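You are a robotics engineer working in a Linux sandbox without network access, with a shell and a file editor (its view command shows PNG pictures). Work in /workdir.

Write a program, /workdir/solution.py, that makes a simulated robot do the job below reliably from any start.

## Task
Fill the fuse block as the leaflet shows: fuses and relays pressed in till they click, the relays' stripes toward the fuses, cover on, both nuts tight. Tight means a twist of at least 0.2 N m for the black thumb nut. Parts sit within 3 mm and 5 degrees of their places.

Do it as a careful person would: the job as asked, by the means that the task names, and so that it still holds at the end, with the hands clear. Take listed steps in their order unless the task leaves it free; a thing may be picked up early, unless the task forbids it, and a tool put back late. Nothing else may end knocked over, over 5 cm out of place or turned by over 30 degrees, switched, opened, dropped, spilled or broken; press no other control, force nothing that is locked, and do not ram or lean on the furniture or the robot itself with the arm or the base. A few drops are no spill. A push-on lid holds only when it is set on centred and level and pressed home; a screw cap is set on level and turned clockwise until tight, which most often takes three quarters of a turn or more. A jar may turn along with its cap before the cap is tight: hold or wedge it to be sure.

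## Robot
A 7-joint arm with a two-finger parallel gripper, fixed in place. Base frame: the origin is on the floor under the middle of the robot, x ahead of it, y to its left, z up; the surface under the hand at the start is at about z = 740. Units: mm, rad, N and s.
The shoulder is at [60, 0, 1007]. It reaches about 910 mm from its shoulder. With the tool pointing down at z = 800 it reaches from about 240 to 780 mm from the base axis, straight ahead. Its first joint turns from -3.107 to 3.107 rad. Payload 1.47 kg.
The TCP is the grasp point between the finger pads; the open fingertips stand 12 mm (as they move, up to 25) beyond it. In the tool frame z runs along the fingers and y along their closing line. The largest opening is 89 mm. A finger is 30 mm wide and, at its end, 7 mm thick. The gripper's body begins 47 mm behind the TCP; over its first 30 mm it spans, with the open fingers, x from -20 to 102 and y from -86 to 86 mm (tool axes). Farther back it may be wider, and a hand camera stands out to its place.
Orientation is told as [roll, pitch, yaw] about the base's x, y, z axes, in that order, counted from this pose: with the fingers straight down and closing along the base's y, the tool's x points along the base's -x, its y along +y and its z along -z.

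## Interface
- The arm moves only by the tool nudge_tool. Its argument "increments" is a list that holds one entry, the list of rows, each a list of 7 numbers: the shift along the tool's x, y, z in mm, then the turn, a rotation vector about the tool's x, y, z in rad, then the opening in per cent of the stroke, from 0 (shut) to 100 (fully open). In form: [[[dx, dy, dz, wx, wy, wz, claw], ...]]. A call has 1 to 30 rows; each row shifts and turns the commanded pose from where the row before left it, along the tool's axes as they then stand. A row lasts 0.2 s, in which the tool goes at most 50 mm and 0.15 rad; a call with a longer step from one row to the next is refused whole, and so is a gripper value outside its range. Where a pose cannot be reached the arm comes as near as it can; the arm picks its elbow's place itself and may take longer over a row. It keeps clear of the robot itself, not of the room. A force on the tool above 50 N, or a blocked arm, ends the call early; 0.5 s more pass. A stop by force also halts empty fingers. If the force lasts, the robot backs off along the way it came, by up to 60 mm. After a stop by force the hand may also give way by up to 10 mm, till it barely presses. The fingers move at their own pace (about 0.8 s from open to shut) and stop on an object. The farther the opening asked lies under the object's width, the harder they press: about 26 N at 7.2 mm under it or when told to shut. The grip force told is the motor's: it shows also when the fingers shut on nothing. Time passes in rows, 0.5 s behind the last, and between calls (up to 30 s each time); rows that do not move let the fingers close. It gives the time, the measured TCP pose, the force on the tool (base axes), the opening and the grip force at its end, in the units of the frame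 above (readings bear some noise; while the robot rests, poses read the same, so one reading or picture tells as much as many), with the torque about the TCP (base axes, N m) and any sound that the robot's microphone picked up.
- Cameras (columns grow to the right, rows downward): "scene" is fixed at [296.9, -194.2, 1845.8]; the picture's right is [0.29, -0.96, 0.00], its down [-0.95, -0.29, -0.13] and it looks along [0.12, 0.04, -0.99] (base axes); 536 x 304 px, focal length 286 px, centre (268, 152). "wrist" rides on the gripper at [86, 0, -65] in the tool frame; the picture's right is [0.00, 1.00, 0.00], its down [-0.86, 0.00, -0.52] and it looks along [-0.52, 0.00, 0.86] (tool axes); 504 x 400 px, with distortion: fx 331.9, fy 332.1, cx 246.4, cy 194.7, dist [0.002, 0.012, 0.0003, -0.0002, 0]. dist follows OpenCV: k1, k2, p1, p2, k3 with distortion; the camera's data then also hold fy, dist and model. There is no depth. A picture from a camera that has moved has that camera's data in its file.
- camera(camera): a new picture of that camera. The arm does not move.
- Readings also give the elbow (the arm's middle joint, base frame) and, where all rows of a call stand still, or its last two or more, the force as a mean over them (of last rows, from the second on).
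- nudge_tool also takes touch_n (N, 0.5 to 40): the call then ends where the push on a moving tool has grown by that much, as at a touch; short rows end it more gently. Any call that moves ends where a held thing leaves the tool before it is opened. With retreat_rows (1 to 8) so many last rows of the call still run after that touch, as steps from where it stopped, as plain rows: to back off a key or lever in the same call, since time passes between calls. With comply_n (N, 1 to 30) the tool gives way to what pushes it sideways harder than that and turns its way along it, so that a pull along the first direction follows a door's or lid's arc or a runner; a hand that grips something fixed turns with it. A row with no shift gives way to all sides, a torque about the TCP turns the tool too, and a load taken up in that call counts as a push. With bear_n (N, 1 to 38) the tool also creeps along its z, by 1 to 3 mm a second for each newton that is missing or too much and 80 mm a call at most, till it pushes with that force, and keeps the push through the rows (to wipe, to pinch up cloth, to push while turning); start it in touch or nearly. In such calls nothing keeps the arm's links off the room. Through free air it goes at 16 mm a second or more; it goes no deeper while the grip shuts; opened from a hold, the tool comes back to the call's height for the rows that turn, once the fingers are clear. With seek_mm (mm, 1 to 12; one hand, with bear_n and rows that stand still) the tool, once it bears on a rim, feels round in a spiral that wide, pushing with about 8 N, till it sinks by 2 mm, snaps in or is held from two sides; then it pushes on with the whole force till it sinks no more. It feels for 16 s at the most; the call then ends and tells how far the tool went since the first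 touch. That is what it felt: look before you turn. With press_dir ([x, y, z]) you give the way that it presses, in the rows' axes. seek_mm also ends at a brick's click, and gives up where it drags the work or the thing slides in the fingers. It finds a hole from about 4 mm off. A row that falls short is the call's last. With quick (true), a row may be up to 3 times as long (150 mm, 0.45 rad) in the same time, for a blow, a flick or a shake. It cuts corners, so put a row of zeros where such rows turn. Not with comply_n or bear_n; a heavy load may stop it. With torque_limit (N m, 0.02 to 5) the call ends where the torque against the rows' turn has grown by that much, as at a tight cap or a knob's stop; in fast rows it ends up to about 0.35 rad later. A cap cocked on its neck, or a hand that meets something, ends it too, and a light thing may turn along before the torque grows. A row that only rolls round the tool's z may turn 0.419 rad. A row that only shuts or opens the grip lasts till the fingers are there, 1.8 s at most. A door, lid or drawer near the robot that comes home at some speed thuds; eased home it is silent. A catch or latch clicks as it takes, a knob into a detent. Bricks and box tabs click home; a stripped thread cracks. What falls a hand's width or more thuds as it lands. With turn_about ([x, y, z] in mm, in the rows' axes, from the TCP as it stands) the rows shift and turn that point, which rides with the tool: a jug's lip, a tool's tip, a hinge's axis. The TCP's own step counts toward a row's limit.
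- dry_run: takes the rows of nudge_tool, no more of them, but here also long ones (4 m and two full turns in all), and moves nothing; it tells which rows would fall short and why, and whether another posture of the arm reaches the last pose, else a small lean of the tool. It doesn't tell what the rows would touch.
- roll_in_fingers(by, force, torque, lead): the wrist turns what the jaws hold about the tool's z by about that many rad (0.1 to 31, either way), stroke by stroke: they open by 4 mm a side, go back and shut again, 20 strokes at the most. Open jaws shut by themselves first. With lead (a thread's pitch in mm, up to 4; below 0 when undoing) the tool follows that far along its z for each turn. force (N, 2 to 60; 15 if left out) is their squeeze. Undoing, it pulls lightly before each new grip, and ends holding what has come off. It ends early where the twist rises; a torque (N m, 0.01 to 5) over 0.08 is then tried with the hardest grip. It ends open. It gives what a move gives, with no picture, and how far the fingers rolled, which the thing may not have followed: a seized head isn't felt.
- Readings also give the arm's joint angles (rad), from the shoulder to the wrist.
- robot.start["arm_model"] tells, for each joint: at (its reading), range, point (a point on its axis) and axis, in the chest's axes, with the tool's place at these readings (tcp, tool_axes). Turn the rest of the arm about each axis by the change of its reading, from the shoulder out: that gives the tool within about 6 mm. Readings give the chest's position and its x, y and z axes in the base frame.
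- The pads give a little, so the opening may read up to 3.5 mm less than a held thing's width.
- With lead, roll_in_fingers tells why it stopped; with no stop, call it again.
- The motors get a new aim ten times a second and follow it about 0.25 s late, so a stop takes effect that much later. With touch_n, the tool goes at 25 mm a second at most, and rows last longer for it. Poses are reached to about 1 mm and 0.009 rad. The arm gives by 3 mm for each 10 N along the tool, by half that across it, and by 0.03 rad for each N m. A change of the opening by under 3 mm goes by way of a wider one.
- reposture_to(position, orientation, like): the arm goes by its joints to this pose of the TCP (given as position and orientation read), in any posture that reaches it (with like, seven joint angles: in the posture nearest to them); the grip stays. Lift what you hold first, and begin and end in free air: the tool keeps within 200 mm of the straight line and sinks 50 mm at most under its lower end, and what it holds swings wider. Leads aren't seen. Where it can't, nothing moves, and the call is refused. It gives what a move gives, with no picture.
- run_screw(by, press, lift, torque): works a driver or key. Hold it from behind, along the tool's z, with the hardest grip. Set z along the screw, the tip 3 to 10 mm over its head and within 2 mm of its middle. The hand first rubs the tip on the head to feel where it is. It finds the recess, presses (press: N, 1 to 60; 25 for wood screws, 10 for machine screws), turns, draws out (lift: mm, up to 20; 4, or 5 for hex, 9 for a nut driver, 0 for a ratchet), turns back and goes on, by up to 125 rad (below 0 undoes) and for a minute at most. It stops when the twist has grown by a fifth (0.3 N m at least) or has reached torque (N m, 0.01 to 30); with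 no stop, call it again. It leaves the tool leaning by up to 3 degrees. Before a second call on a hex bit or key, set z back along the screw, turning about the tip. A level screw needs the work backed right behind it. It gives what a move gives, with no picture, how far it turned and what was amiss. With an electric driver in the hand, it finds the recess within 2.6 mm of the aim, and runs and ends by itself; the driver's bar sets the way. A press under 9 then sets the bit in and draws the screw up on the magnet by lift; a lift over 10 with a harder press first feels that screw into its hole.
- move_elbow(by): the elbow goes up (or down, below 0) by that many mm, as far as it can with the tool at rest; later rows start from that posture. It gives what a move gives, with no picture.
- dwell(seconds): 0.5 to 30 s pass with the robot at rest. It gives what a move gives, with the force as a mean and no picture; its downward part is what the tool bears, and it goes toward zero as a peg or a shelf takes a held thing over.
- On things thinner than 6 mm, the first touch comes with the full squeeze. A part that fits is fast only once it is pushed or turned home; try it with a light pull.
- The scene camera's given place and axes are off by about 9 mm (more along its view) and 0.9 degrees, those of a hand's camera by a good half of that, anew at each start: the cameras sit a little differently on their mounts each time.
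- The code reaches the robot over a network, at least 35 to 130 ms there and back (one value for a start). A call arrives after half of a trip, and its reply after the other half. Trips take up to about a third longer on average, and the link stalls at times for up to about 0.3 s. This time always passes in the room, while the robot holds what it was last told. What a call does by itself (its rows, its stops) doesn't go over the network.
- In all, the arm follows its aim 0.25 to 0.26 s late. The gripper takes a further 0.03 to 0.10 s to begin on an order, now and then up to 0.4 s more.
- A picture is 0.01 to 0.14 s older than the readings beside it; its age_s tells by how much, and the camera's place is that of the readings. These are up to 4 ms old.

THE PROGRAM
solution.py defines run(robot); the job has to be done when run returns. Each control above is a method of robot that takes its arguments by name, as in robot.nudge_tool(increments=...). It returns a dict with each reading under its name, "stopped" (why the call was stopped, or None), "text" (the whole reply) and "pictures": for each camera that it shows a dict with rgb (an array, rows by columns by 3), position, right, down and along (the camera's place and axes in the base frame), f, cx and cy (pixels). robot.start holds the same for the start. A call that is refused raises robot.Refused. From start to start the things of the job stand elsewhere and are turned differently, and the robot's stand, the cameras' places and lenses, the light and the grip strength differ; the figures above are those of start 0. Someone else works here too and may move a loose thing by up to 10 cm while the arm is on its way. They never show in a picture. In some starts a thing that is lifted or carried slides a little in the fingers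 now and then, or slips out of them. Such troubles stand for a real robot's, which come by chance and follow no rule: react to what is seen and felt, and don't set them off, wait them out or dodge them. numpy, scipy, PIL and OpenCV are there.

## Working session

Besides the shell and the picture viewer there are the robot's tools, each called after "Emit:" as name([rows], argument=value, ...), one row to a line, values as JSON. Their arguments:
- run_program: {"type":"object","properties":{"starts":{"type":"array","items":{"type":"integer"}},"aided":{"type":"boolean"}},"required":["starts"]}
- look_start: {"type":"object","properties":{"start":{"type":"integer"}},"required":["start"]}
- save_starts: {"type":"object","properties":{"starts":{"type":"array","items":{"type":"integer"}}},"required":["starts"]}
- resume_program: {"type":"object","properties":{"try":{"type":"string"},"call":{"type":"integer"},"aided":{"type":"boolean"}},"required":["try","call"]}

Start 0 reads:
t: 0.0
position: [462.4, 22.0, 1029.9]
orientation: [0.0, 0.0, -0.002]
wrist_force: [0.0, 0.0, -0.1]
moment: [0.03, -0.01, 0.03]
finger_gap: 88.9
finger_force: 0.1
joint angles: [1.422, -0.675, -1.049, 2.089, -0.578, 1.454, -2.58]
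elbow: [81.3, -168.8, 1249.2]
chest position: [0.1, -0.0, 1007.0]
chest axes: [[1.0, -0.0002, 0.0], [0.0002, 1.0, 0.0], [0.0, 0.0, 1.0]]
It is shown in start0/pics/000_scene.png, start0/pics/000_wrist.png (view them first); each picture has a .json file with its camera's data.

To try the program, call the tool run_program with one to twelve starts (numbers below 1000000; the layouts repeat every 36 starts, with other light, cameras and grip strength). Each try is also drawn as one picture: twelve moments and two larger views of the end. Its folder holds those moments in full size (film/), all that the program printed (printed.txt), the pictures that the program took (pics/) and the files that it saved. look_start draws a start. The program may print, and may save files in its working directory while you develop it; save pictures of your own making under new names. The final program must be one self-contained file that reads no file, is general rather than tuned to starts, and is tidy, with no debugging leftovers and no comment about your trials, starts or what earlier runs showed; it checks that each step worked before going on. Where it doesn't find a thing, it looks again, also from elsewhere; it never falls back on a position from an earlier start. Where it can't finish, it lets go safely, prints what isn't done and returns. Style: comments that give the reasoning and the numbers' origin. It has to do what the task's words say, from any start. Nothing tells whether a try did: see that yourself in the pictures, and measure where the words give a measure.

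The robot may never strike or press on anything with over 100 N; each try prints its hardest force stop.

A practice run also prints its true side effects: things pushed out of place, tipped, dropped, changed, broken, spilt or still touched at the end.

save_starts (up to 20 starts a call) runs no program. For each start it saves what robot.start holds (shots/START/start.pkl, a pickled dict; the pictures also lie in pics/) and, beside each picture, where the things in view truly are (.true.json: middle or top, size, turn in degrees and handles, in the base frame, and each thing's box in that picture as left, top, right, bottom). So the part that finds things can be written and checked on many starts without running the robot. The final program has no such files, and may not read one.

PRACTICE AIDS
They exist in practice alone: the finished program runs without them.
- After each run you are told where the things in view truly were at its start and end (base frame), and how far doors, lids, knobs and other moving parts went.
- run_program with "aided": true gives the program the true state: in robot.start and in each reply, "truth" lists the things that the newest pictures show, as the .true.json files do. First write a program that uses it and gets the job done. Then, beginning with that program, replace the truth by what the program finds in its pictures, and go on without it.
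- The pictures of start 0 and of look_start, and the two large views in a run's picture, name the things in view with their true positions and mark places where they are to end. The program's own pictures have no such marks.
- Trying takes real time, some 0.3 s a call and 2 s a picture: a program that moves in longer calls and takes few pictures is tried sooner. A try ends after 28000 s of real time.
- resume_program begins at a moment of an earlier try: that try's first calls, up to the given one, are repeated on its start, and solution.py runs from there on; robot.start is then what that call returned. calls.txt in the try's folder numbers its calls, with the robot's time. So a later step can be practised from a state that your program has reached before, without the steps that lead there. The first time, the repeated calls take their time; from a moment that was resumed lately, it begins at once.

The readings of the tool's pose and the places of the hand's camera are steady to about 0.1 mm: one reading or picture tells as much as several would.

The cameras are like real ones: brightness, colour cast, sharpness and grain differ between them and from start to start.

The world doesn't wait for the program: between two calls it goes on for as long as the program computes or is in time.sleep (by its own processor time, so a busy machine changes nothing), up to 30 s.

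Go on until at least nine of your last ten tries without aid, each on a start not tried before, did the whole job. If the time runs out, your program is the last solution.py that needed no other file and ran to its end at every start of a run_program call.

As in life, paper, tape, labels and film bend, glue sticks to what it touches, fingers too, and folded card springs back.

```bash
cd /workdir; ls -laR . | head -50; cat start0/pics/*.json; nproc; free -g; python3 -V
```

```text
.:
total 16
drwxr-xr-x  4 agent agent 4096 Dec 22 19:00 .
drwxr-xr-x 22 root  root  4096 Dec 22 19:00 ..
drwxr-xr-x  2 agent agent 4096 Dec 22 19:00 pics
drwxr-xr-x  3 agent agent 4096 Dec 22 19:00 start0

./pics:
total 8
drwxr-xr-x 2 agent agent 4096 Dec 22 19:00 .
drwxr-xr-x 4 agent agent 4096 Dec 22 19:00 ..

./start0:
total 12
drwxr-xr-x 3 agent agent 4096 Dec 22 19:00 .
drwxr-xr-x 4 agent agent 4096 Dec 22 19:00 ..
drwxr-xr-x 2 agent agent 4096 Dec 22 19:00 pics

./start0/pics:
total 524
drwxr-xr-x 2 agent agent   4096 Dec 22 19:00 .
drwxr-xr-x 3 agent agent   4096 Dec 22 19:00 ..
-rw-r--r-- 1 agent agent    195 Jan  1  1970 000_scene.json
-rw-r--r-- 1 agent agent 264423 Jan  1  1970 000_scene.png
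-rw-r--r-- 1 agent agent    270 Jan  1  1970 000_wrist.json
-rw-r--r-- 1 agent agent 252956 Jan  1  1970 000_wrist.png
{"position": [296.9, -194.2, 1845.8], "right": [0.2901, -0.957, 0.0], "down": [-0.949, -0.2877, -0.1291], "along": [0.1235, 0.0374, -0.9916], "f": 286.1, "cx": 268.0, "cy": 152.0, "age_s": 0.096}{"position": [376.0, 23.3, 1095.2], "right": [0.0019, 1.0, -0.0008], "down": [0.8557, -0.0012, 0.5174], "along": [0.5174, -0.0017, -0.8557], "f": 331.9, "cx": 246.4, "cy": 194.7, "fy": 332.1, "dist": [0.002, 0.012, 0.0003, -0.0002, 0], "model": "radial", "age_s": 0.093}2
               total        used        free      shared  buff/cache   available
Mem:               3           0           3           0           0           3
Swap:              0           0           0
Python 3.13.15
```

View /workdir/start0/pics/000_scene.png

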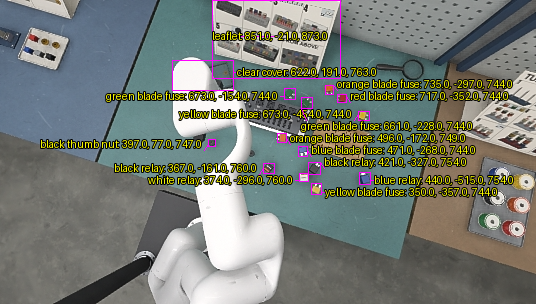

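View /workdir/start0/pics/000_wrist.png

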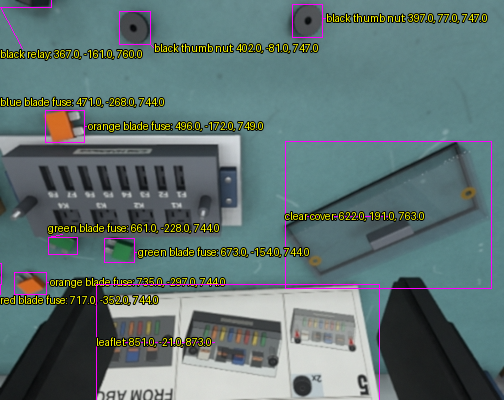

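Emit:
save_starts(starts=[0,1,2,3,4,5,6,7,8,9,10,11,12,13,14,15,16,17,18,19])

```text
shots/0: start.pkl, pics/000_scene.true.json, pics/000_wrist.true.json
shots/1: start.pkl, pics/000_scene.true.json, pics/000_wrist.true.json
shots/2: start.pkl, pics/000_scene.true.json, pics/000_wrist.true.json
shots/3: start.pkl, pics/000_scene.true.json, pics/000_wrist.true.json
shots/4: start.pkl, pics/000_scene.true.json, pics/000_wrist.true.json
shots/5: start.pkl, pics/000_scene.true.json, pics/000_wrist.true.json
shots/6: start.pkl, pics/000_scene.true.json, pics/000_wrist.true.json
shots/7: start.pkl, pics/000_scene.true.json, pics/000_wrist.true.json
shots/8: start.pkl, pics/000_scene.true.json, pics/000_wrist.true.json
shots/9: start.pkl, pics/000_scene.true.json, pics/000_wrist.true.json
shots/10: start.pkl, pics/000_scene.true.json, pics/000_wrist.true.json
shots/11: start.pkl, pics/000_scene.true.json, pics/000_wrist.true.json
shots/12: start.pkl, pics/000_scene.true.json, pics/000_wrist.true.json
shots/13: start.pkl, pics/000_scene.true.json, pics/000_wrist.true.json
shots/14: start.pkl, pics/000_scene.true.json, pics/000_wrist.true.json
shots/15: start.pkl, pics/000_scene.true.json, pics/000_wrist.true.json
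shots/16: start.pkl, pics/000_scene.true.json, pics/000_wrist.true.json
shots/17: start.pkl, pics/000_scene.true.json, pics/000_wrist.true.json
shots/18: start.pkl, pics/000_scene.true.json, pics/000_wrist.true.json
shots/19: start.pkl, pics/000_scene.true.json, pics/000_wrist.true.json
```

Emit:
look_start(start=1)

```text
t: 0.0
position: [376.5, -301.1, 1114.2]
orientation: [0.0, 0.0, 0.0]
wrist_force: [-0.4, 0.3, 0.2]
moment: [-0.01, 0.01, 0.01]
finger_gap: 88.7
finger_force: 0.1
joint angles: [-0.459, -0.136, -0.274, 1.761, -0.037, 1.511, 2.414]
elbow: [62.5, -16.2, 1303.2]
chest position: [-0.2, 0.1, 1007.0]
chest axes: [[1.0, -0.0002, 0.0], [0.0002, 1.0, 0.0], [0.0, 0.0, 1.0]]
pictures: runs/002_start1/pics/000_scene.png, runs/002_start1/pics/000_wrist.png
```

```bash
cd /workdir; ls shots/0 shots/0/pics; cat shots/0/pics/*.true.json; python3 -c "
import pickle
d=pickle.load(open('shots/0/start.pkl','rb'))
for k,v in d.items():
    if k=='pictures':
        for c,p in v.items(): print(c,{a:(b if a!='rgb' else b.shape) for a,b in p.items()})
    else: print(k,v)
"; pip list 2>/dev/null
```

```text
shots/0:
pics
start.pkl

shots/0/pics:
000_scene.json
000_scene.png
000_scene.true.json
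000_wrist.json
000_wrist.png
000_wrist.true.json
{"time_s": 0.0, "things": [{"name": "clear cover", "centre": [622.0, 191.0, 763.0], "size": [220.0, 104.0, 46.0], "yaw": -58.0, "tilt": 0, "foot_top_z": [740.0, 786.0], "box": [172, 60, 233, 90]}, {"name": "black relay", "centre": [367.0, -161.0, 760.0], "size": [28.0, 28.0, 41.0], "yaw": -112.0, "tilt": 0, "foot_top_z": [740.0, 781.0], "box": [263, 163, 274, 173]}, {"name": "blue relay", "centre": [440.0, -515.0, 754.0], "size": [28.0, 28.0, 41.0], "yaw": -49.0, "tilt": 90, "foot_top_z": [740.0, 768.0], "box": [359, 172, 370, 184]}, {"name": "black relay", "centre": [421.0, -327.0, 754.0], "size": [28.0, 28.0, 41.0], "yaw": -92.0, "tilt": 90, "foot_top_z": [740.0, 768.0], "box": [308, 162, 320, 174]}, {"name": "white relay", "centre": [374.0, -296.0, 760.0], "size": [28.0, 28.0, 41.0], "yaw": 109.0, "tilt": 0, "foot_top_z": [740.0, 781.0], "box": [299, 173, 308, 181]}, {"name": "green blade fuse", "centre": [673.0, -154.0, 744.0], "size": [9.0, 29.0, 34.0], "yaw": 65.0, "tilt": 90, "foot_top_z": [740.0, 749.0], "box": [284, 88, 295, 99]}, {"name": "yellow blade fuse", "centre": [350.0, -357.0, 744.0], "size": [9.0, 29.0, 34.0], "yaw": 171.0, "tilt": 90, "foot_top_z": [740.0, 749.0], "box": [311, 183, 321, 194]}, {"name": "red blade fuse", "centre": [717.0, -352.0, 744.0], "size": [9.0, 29.0, 34.0], "yaw": -82.0, "tilt": 90, "foot_top_z": [740.0, 749.0], "box": [337, 94, 346, 102]}, {"name": "orange blade fuse", "centre": [735.0, -297.0, 744.0], "size": [9.0, 29.0, 34.0], "yaw": 24.0, "tilt": 90, "foot_top_z": [740.0, 749.0], "box": [325, 85, 333, 94]}, {"name": "blue blade fuse", "centre": [471.0, -268.0, 744.0], "size": [9.0, 29.0, 34.0], "yaw": 32.0, "tilt": 90, "foot_top_z": [740.0, 749.0], "box": [298, 146, 307, 156]},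 {"name": "yellow blade fuse", "centre": [673.0, -454.0, 744.0], "size": [9.0, 29.0, 34.0], "yaw": 86.0, "tilt": 90, "foot_top_z": [740.0, 749.0], "box": [358, 111, 369, 120]}, {"name": "orange blade fuse", "centre": [496.0, -172.0, 749.0], "size": [9.0, 29.0, 34.0], "yaw": 0.0, "tilt": 87, "foot_top_z": [739.0, 758.0], "box": [277, 133, 286, 142]}, {"name": "green blade fuse", "centre": [661.0, -228.0, 744.0], "size": [9.0, 29.0, 34.0], "yaw": 147.0, "tilt": 90, "foot_top_z": [740.0, 749.0], "box": [301, 97, 312, 108]}, {"name": "black thumb nut", "centre": [402.0, -81.0, 747.0], "size": [26.0, 26.0, 15.0], "yaw": -126.0, "tilt": 0, "foot_top_z": [740.0, 755.0]}, {"name": "black thumb nut", "centre": [397.0, 77.0, 747.0], "size": [26.0, 26.0, 15.0], "yaw": -104.0, "tilt": 0, "foot_top_z": [740.0, 755.0], "box": [208, 139, 215, 146]}, {"name": "leaflet", "centre": [851.0, -21.0, 873.0], "size": [420.0, 193.0, 265.0], "yaw": -87.0, "tilt": 0, "foot_top_z": [740.0, 1005.0], "box": [212, 0, 340, 78]}]}{"time_s": 0.0, "things": [{"name": "clear cover", "centre": [622.0, 191.0, 763.0], "size": [220.0, 104.0, 46.0], "yaw": -58.0, "tilt": 0, "foot_top_z": [740.0, 786.0], "box": [285, 141, 491, 288]}, {"name": "black relay", "centre": [367.0, -161.0, 760.0], "size": [28.0, 28.0, 41.0], "yaw": -112.0, "tilt": 0, "foot_top_z": [740.0, 781.0], "box": [-6, -14, 51, 7]}, {"name": "blue relay", "centre": [440.0, -515.0, 754.0], "size": [28.0, 28.0, 41.0], "yaw": -49.0, "tilt": 90, "foot_top_z": [740.0, 768.0]}, {"name": "black relay", "centre": [421.0, -327.0, 754.0], "size": [28.0, 28.0, 41.0], "yaw": -92.0, "tilt": 90, "foot_top_z": [740.0, 768.0]}, {"name": "white relay", "centre": [374.0, -296.0, 760.0], "size": [28.0, 28.0, 41.0], "yaw": 109.0, "tilt": 0, "foot_top_z": [740.0, 781.0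]}, {"name": "green blade fuse", "centre": [673.0, -154.0, 744.0], "size": [9.0, 29.0, 34.0], "yaw": 65.0, "tilt": 90, "foot_top_z": [740.0, 749.0], "box": [104, 238, 134, 262]}, {"name": "yellow blade fuse", "centre": [350.0, -357.0, 744.0], "size": [9.0, 29.0, 34.0], "yaw": 171.0, "tilt": 90, "foot_top_z": [740.0, 749.0]}, {"name": "red blade fuse", "centre": [717.0, -352.0, 744.0], "size": [9.0, 29.0, 34.0], "yaw": -82.0, "tilt": 90, "foot_top_z": [740.0, 749.0], "box": [-18, 263, 1, 284]}, {"name": "orange blade fuse", "centre": [735.0, -297.0, 744.0], "size": [9.0, 29.0, 34.0], "yaw": 24.0, "tilt": 90, "foot_top_z": [740.0, 749.0], "box": [14, 272, 46, 294]}, {"name": "blue blade fuse", "centre": [471.0, -268.0, 744.0], "size": [9.0, 29.0, 34.0], "yaw": 32.0, "tilt": 90, "foot_top_z": [740.0, 749.0], "box": [-18, 93, -6, 115]}, {"name": "yellow blade fuse", "centre": [673.0, -454.0, 744.0], "size": [9.0, 29.0, 34.0], "yaw": 86.0, "tilt": 90, "foot_top_z": [740.0, 749.0]}, {"name": "orange blade fuse", "centre": [496.0, -172.0, 749.0], "size": [9.0, 29.0, 34.0], "yaw": 0.0, "tilt": 87, "foot_top_z": [739.0, 758.0], "box": [45, 110, 84, 142]}, {"name": "green blade fuse", "centre": [661.0, -228.0, 744.0], "size": [9.0, 29.0, 34.0], "yaw": 147.0, "tilt": 90, "foot_top_z": [740.0, 749.0], "box": [48, 237, 77, 254]}, {"name": "black thumb nut", "centre": [402.0, -81.0, 747.0], "size": [26.0, 26.0, 15.0], "yaw": -126.0, "tilt": 0, "foot_top_z": [740.0, 755.0], "box": [119, 11, 150, 44]}, {"name": "black thumb nut", "centre": [397.0, 77.0, 747.0], "size": [26.0, 26.0, 15.0], "yaw": -104.0, "tilt": 0, "foot_top_z": [740.0, 755.0], "box": [292, 4, 322, 37]}, {"name": "leaflet", "centre": [851.0, -21.0, 873.0], "size": [420.0, 193.0, 265.0], "yaw": -87.0, "tilt": 0, "foot_top_z":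 [740.0, 1005.0], "box": [96, 284, 379, 402]}]}stopped None
text t: 0.0
position: [462.4, 22.0, 1029.9]
orientation: [0.0, 0.0, -0.002]
wrist_force: [0.0, 0.0, -0.1]
moment: [0.03, -0.01, 0.03]
finger_gap: 88.9
finger_force: 0.1
joint angles: [1.422, -0.675, -1.049, 2.089, -0.578, 1.454, -2.58]
elbow: [81.3, -168.8, 1249.2]
chest position: [0.1, -0.0, 1007.0]
chest axes: [[1.0, -0.0002, 0.0], [0.0002, 1.0, 0.0], [0.0, 0.0, 1.0]]
t 0.0
position [462.4, 22.0, 1029.9]
orientation [0.0, 0.0, -0.002]
wrist_force [0.0, 0.0, -0.1]
moment [0.03, -0.01, 0.03]
finger_gap 88.9
finger_force 0.1
joint angles [1.422, -0.675, -1.049, 2.089, -0.578, 1.454, -2.58]
elbow [81.3, -168.8, 1249.2]
chest position [0.1, -0.0, 1007.0]
chest axes [[1.0, -0.0002, 0.0], [0.0002, 1.0, 0.0], [0.0, 0.0, 1.0]]
scene {'position': array([ 296.9, -194.2, 1845.8]), 'right': array([ 0.2901, -0.957 ,  0.    ]), 'down': array([-0.949 , -0.2877, -0.1291]), 'along': array([ 0.1235,  0.0374, -0.9916]), 'f': 286.1, 'cx': 268.0, 'cy': 152.0, 'age_s': 0.096, 'rgb': (304, 536, 3)}
wrist {'position': array([ 376. ,   23.3, 1095.2]), 'right': array([ 1.9e-03,  1.0e+00, -8.0e-04]), 'down': array([ 0.8557, -0.0012,  0.5174]), 'along': array([ 0.5174, -0.0017, -0.8557]), 'f': 331.9, 'cx': 246.4, 'cy': 194.7, 'fy': 332.1, 'dist': array([ 0.002 ,  0.012 ,  0.0003, -0.0002,  0.    ]), 'model': 'radial', 'age_s': 0.093, 'rgb': (400, 504, 3)}
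arm_model {'at': [1.42192, -0.67492, -1.04894, 2.08916, -0.57735, 1.45403, -2.57925], 'range': [[-3.05433, 3.05433], [-2.02458, 2.05949], [-3.05433, 3.05433], [-0.05236, 3.15905], [-3.05433, 3.05433], [-1.65806, 3.10669], [-3.05433, 3.05433]], 'point': [[60.0, 0.0, 0.0], [60.0, 0.0, 0.0], [32.8, -181.1, 228.8], [80.9, -167.6, 245.1], [397.7, -18.3, 269.8], [397.7, -18.3, 269.8], [462.1, 22.2, 172.8]], 'axis': [[0.0, 0.0, 1.0], [-0.9889, 0.1483, 0.0], [-0.0927, -0.618, 0.7807], [-0.3926, 0.7433, 0.5417], [0.8408, 0.5288, -0.1163], [-0.5324, 0.8465, -0.0004], [0.0004, -0.0003, -1.0]], 'slides': [False, False, False, False, False, False, False], 'tcp': [462.2, 22.1, 23.0], 'tool_axes': [[-1.0, 0.0008, -0.0004], [0.0008, 1.0, -0.0003], [0.0004, -0.0003, -1.0]]}
```

View /workdir/runs/002_start1/pics/000_scene.png

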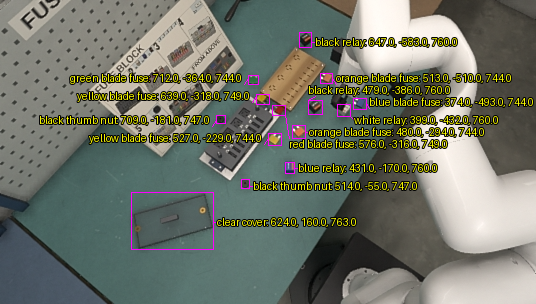

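View /workdir/runs/002_start1/pics/000_wrist.png

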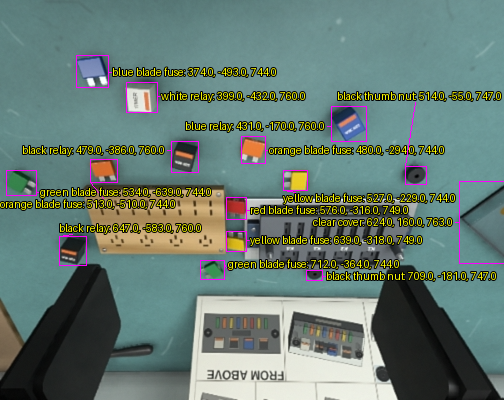

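```bash
cd /workdir; mkdir -p tmp; cat > mont.py <<'E'
import sys, cv2, numpy as np
def mont(files, cols, out, scale=1.0, labels=None):
    ims=[cv2.imread(f) if isinstance(f,str) else f for f in files]
    ims=[cv2.resize(i,None,fx=scale,fy=scale,interpolation=cv2.INTER_CUBIC if scale>1 else cv2.INTER_AREA) for i in ims]
    h=max(i.shape[0] for i in ims); w=max(i.shape[1] for i in ims)
    rows=(len(ims)+cols-1)//cols
    M=np.zeros((rows*h,cols*w,3),np.uint8)
    for k,i in enumerate(ims):
        M[k//cols*h:k//cols*h+i.shape[0],k%cols*w:k%cols*w+i.shape[1]]=i
        if labels is not None: cv2.putText(M,str(labels[k]),(k%cols*w+3,k//cols*h+14),0,0.5,(0,255,255),1)
    cv2.imwrite(out,M)
if __name__=='__main__':
    mont(sys.argv[4:],int(sys.argv[2]),sys.argv[1],float(sys.argv[3]),[f.split('/')[-1][:-4] for f in sys.argv[4:]])
E
python3 -c "
from mont import *
mont([f'shots/{i}/pics/000_scene.png' for i in range(12)],3,'tmp/a.png',1,range(12))
mont([f'shots/{i}/pics/000_wrist.png' for i in range(12)],4,'tmp/b.png',1,range(12))
"
```

```text
(no output)
```

View /workdir/tmp/a.png

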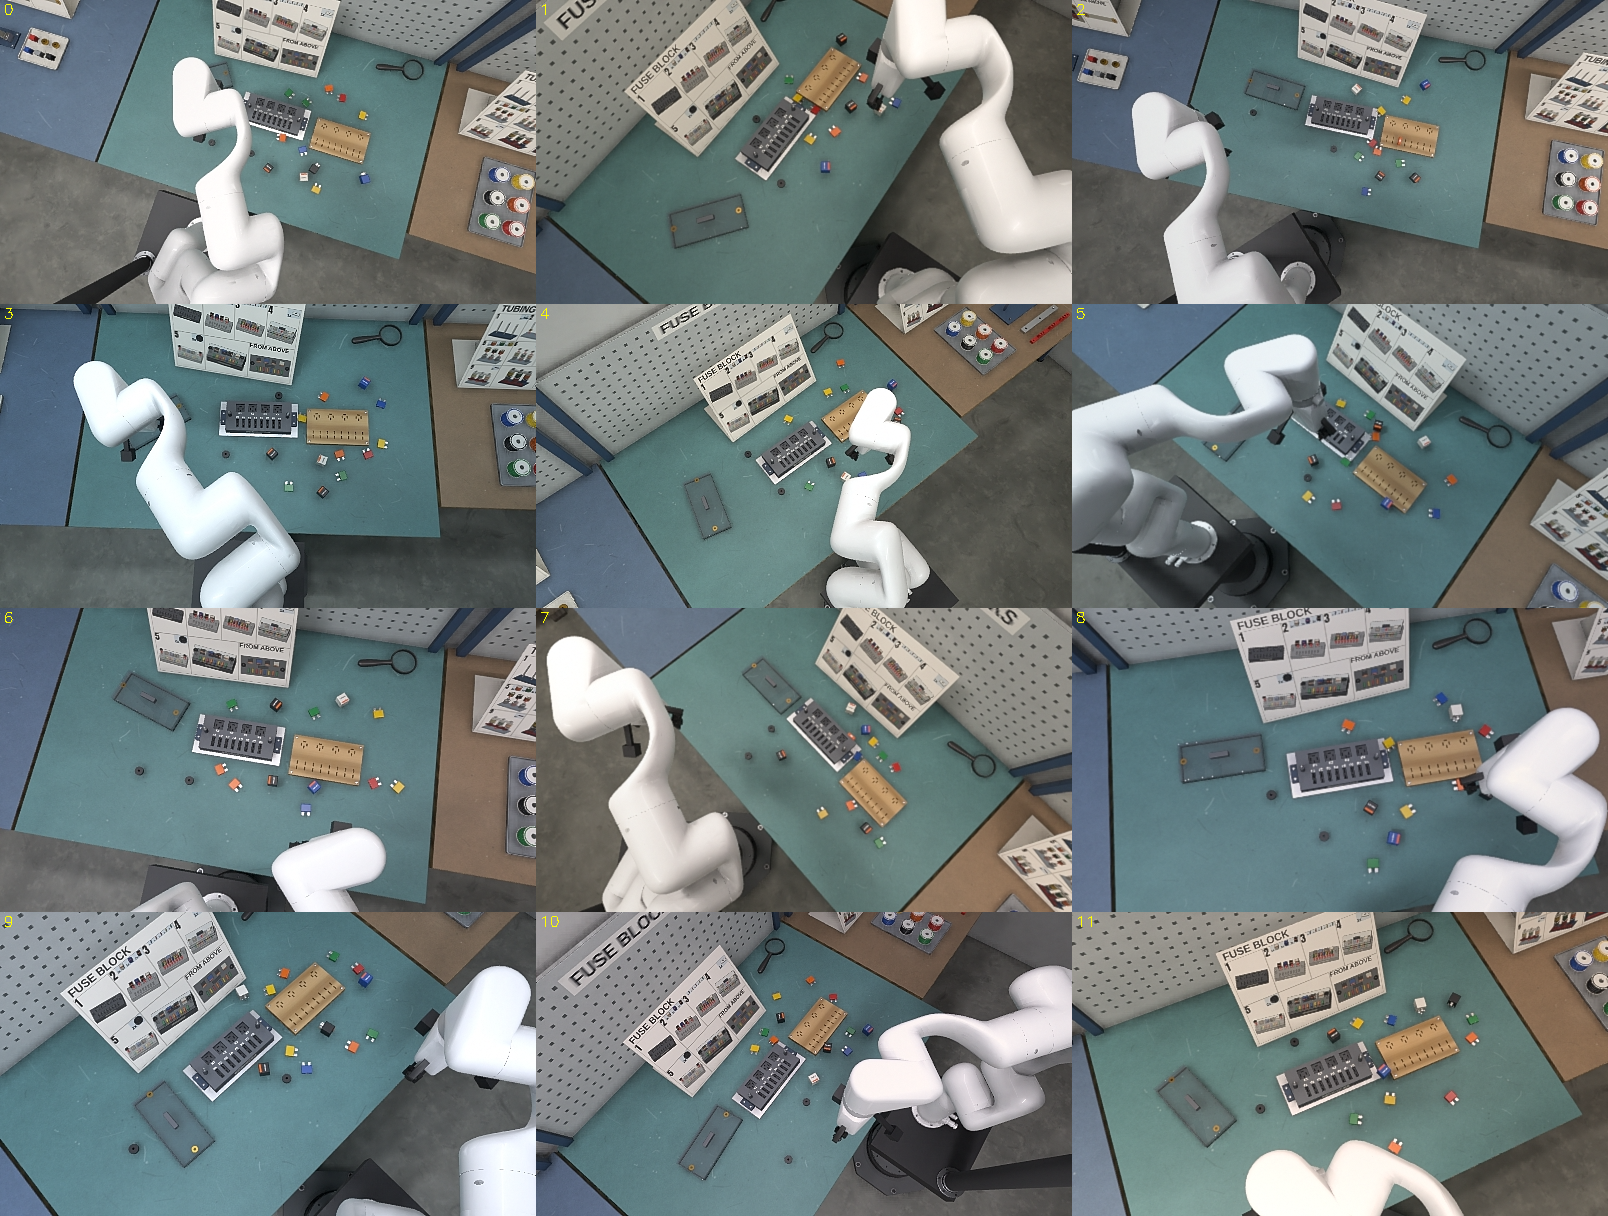

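View /workdir/tmp/b.png

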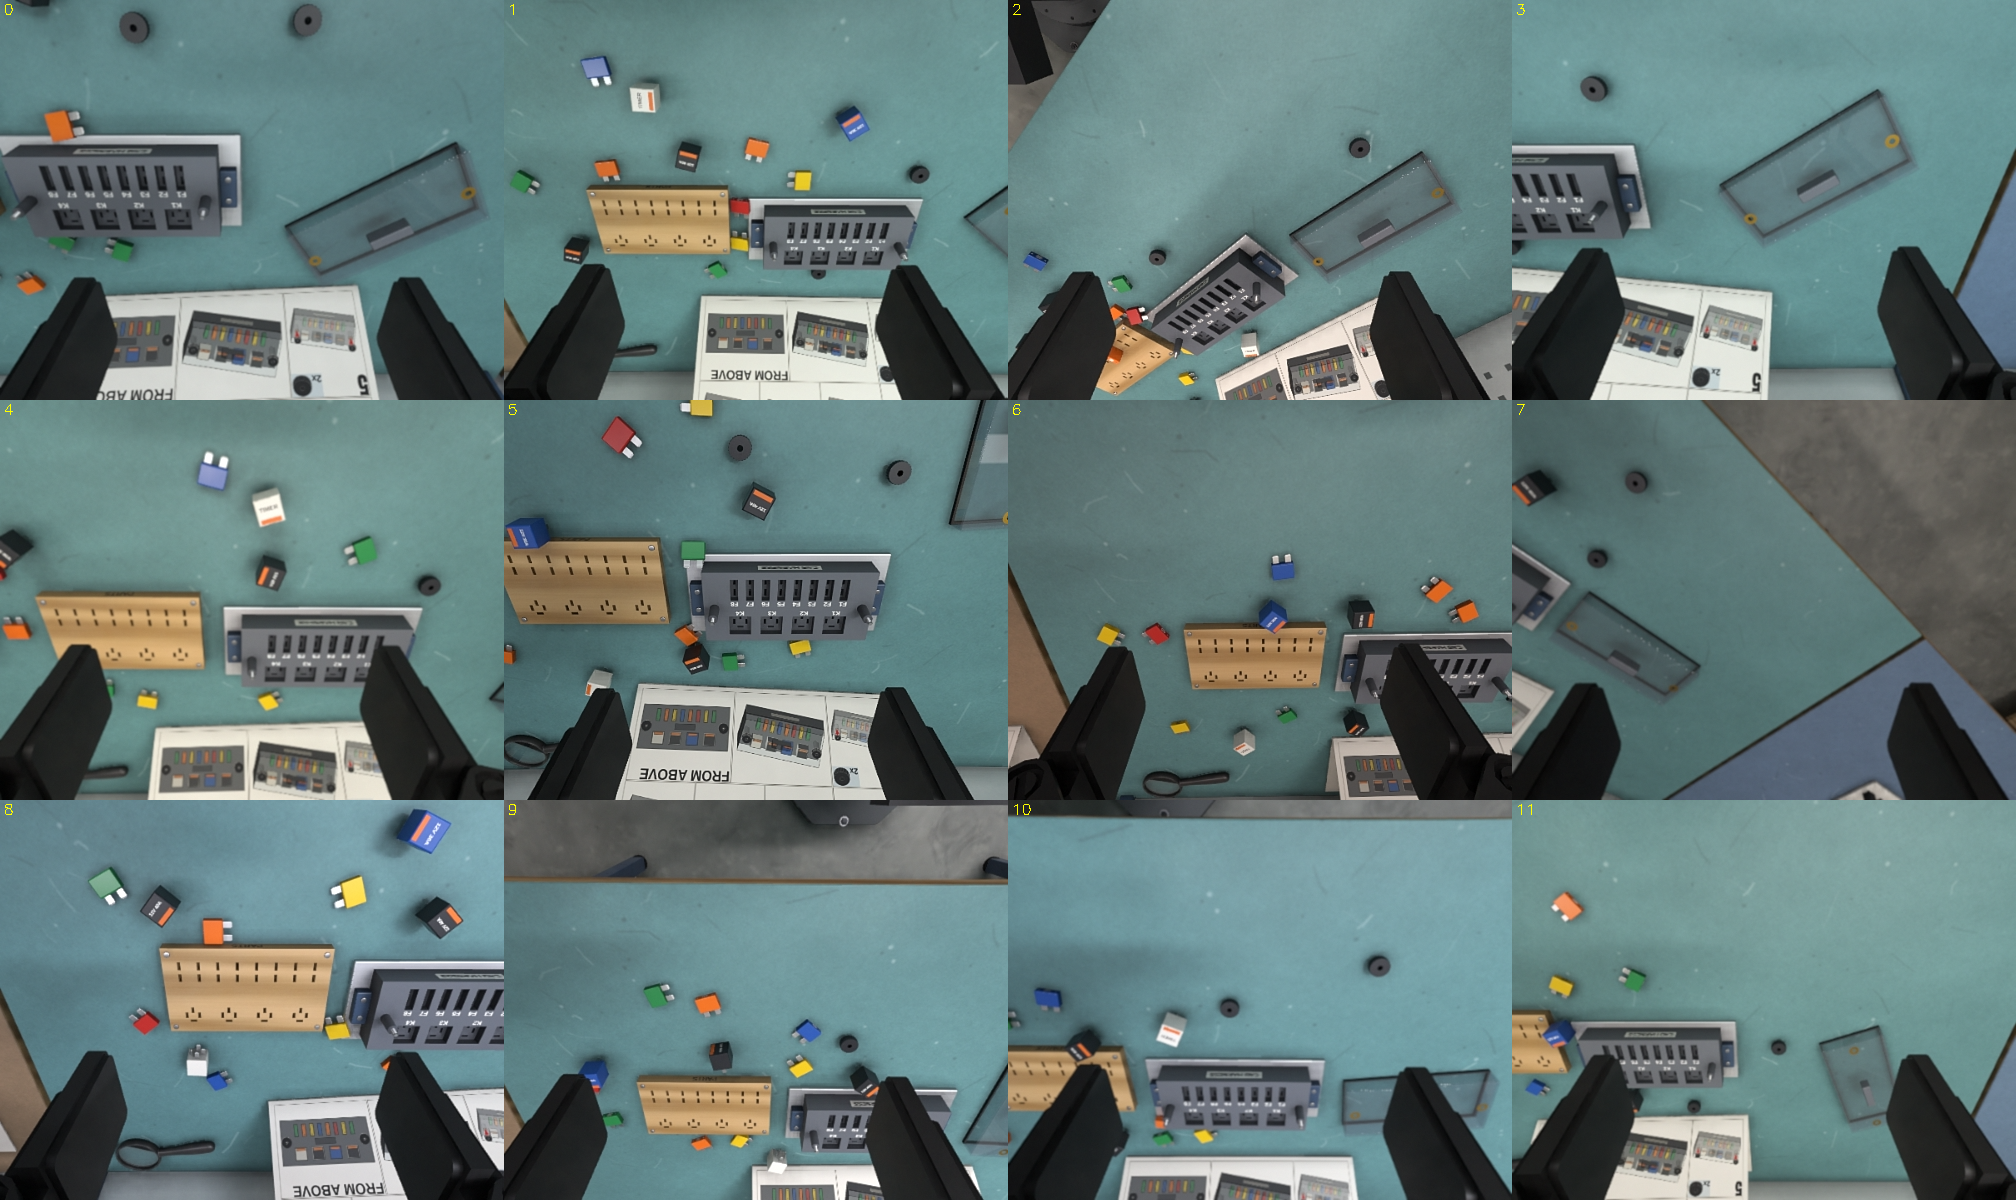

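Emit:
save_starts(starts=[20,21,22,23,24,25,26,27,28,29,30,31,32,33,34,35])

```text
shots/20: start.pkl, pics/000_scene.true.json, pics/000_wrist.true.json
shots/21: start.pkl, pics/000_scene.true.json, pics/000_wrist.true.json
shots/22: start.pkl, pics/000_scene.true.json, pics/000_wrist.true.json
shots/23: start.pkl, pics/000_scene.true.json, pics/000_wrist.true.json
shots/24: start.pkl, pics/000_scene.true.json, pics/000_wrist.true.json
shots/25: start.pkl, pics/000_scene.true.json, pics/000_wrist.true.json
shots/26: start.pkl, pics/000_scene.true.json, pics/000_wrist.true.json
shots/27: start.pkl, pics/000_scene.true.json, pics/000_wrist.true.json
shots/28: start.pkl, pics/000_scene.true.json, pics/000_wrist.true.json
shots/29: start.pkl, pics/000_scene.true.json, pics/000_wrist.true.json
shots/30: start.pkl, pics/000_scene.true.json, pics/000_wrist.true.json
shots/31: start.pkl, pics/000_scene.true.json, pics/000_wrist.true.json
shots/32: start.pkl, pics/000_scene.true.json, pics/000_wrist.true.json
shots/33: start.pkl, pics/000_scene.true.json, pics/000_wrist.true.json
shots/34: start.pkl, pics/000_scene.true.json, pics/000_wrist.true.json
shots/35: start.pkl, pics/000_scene.true.json, pics/000_wrist.true.json
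```

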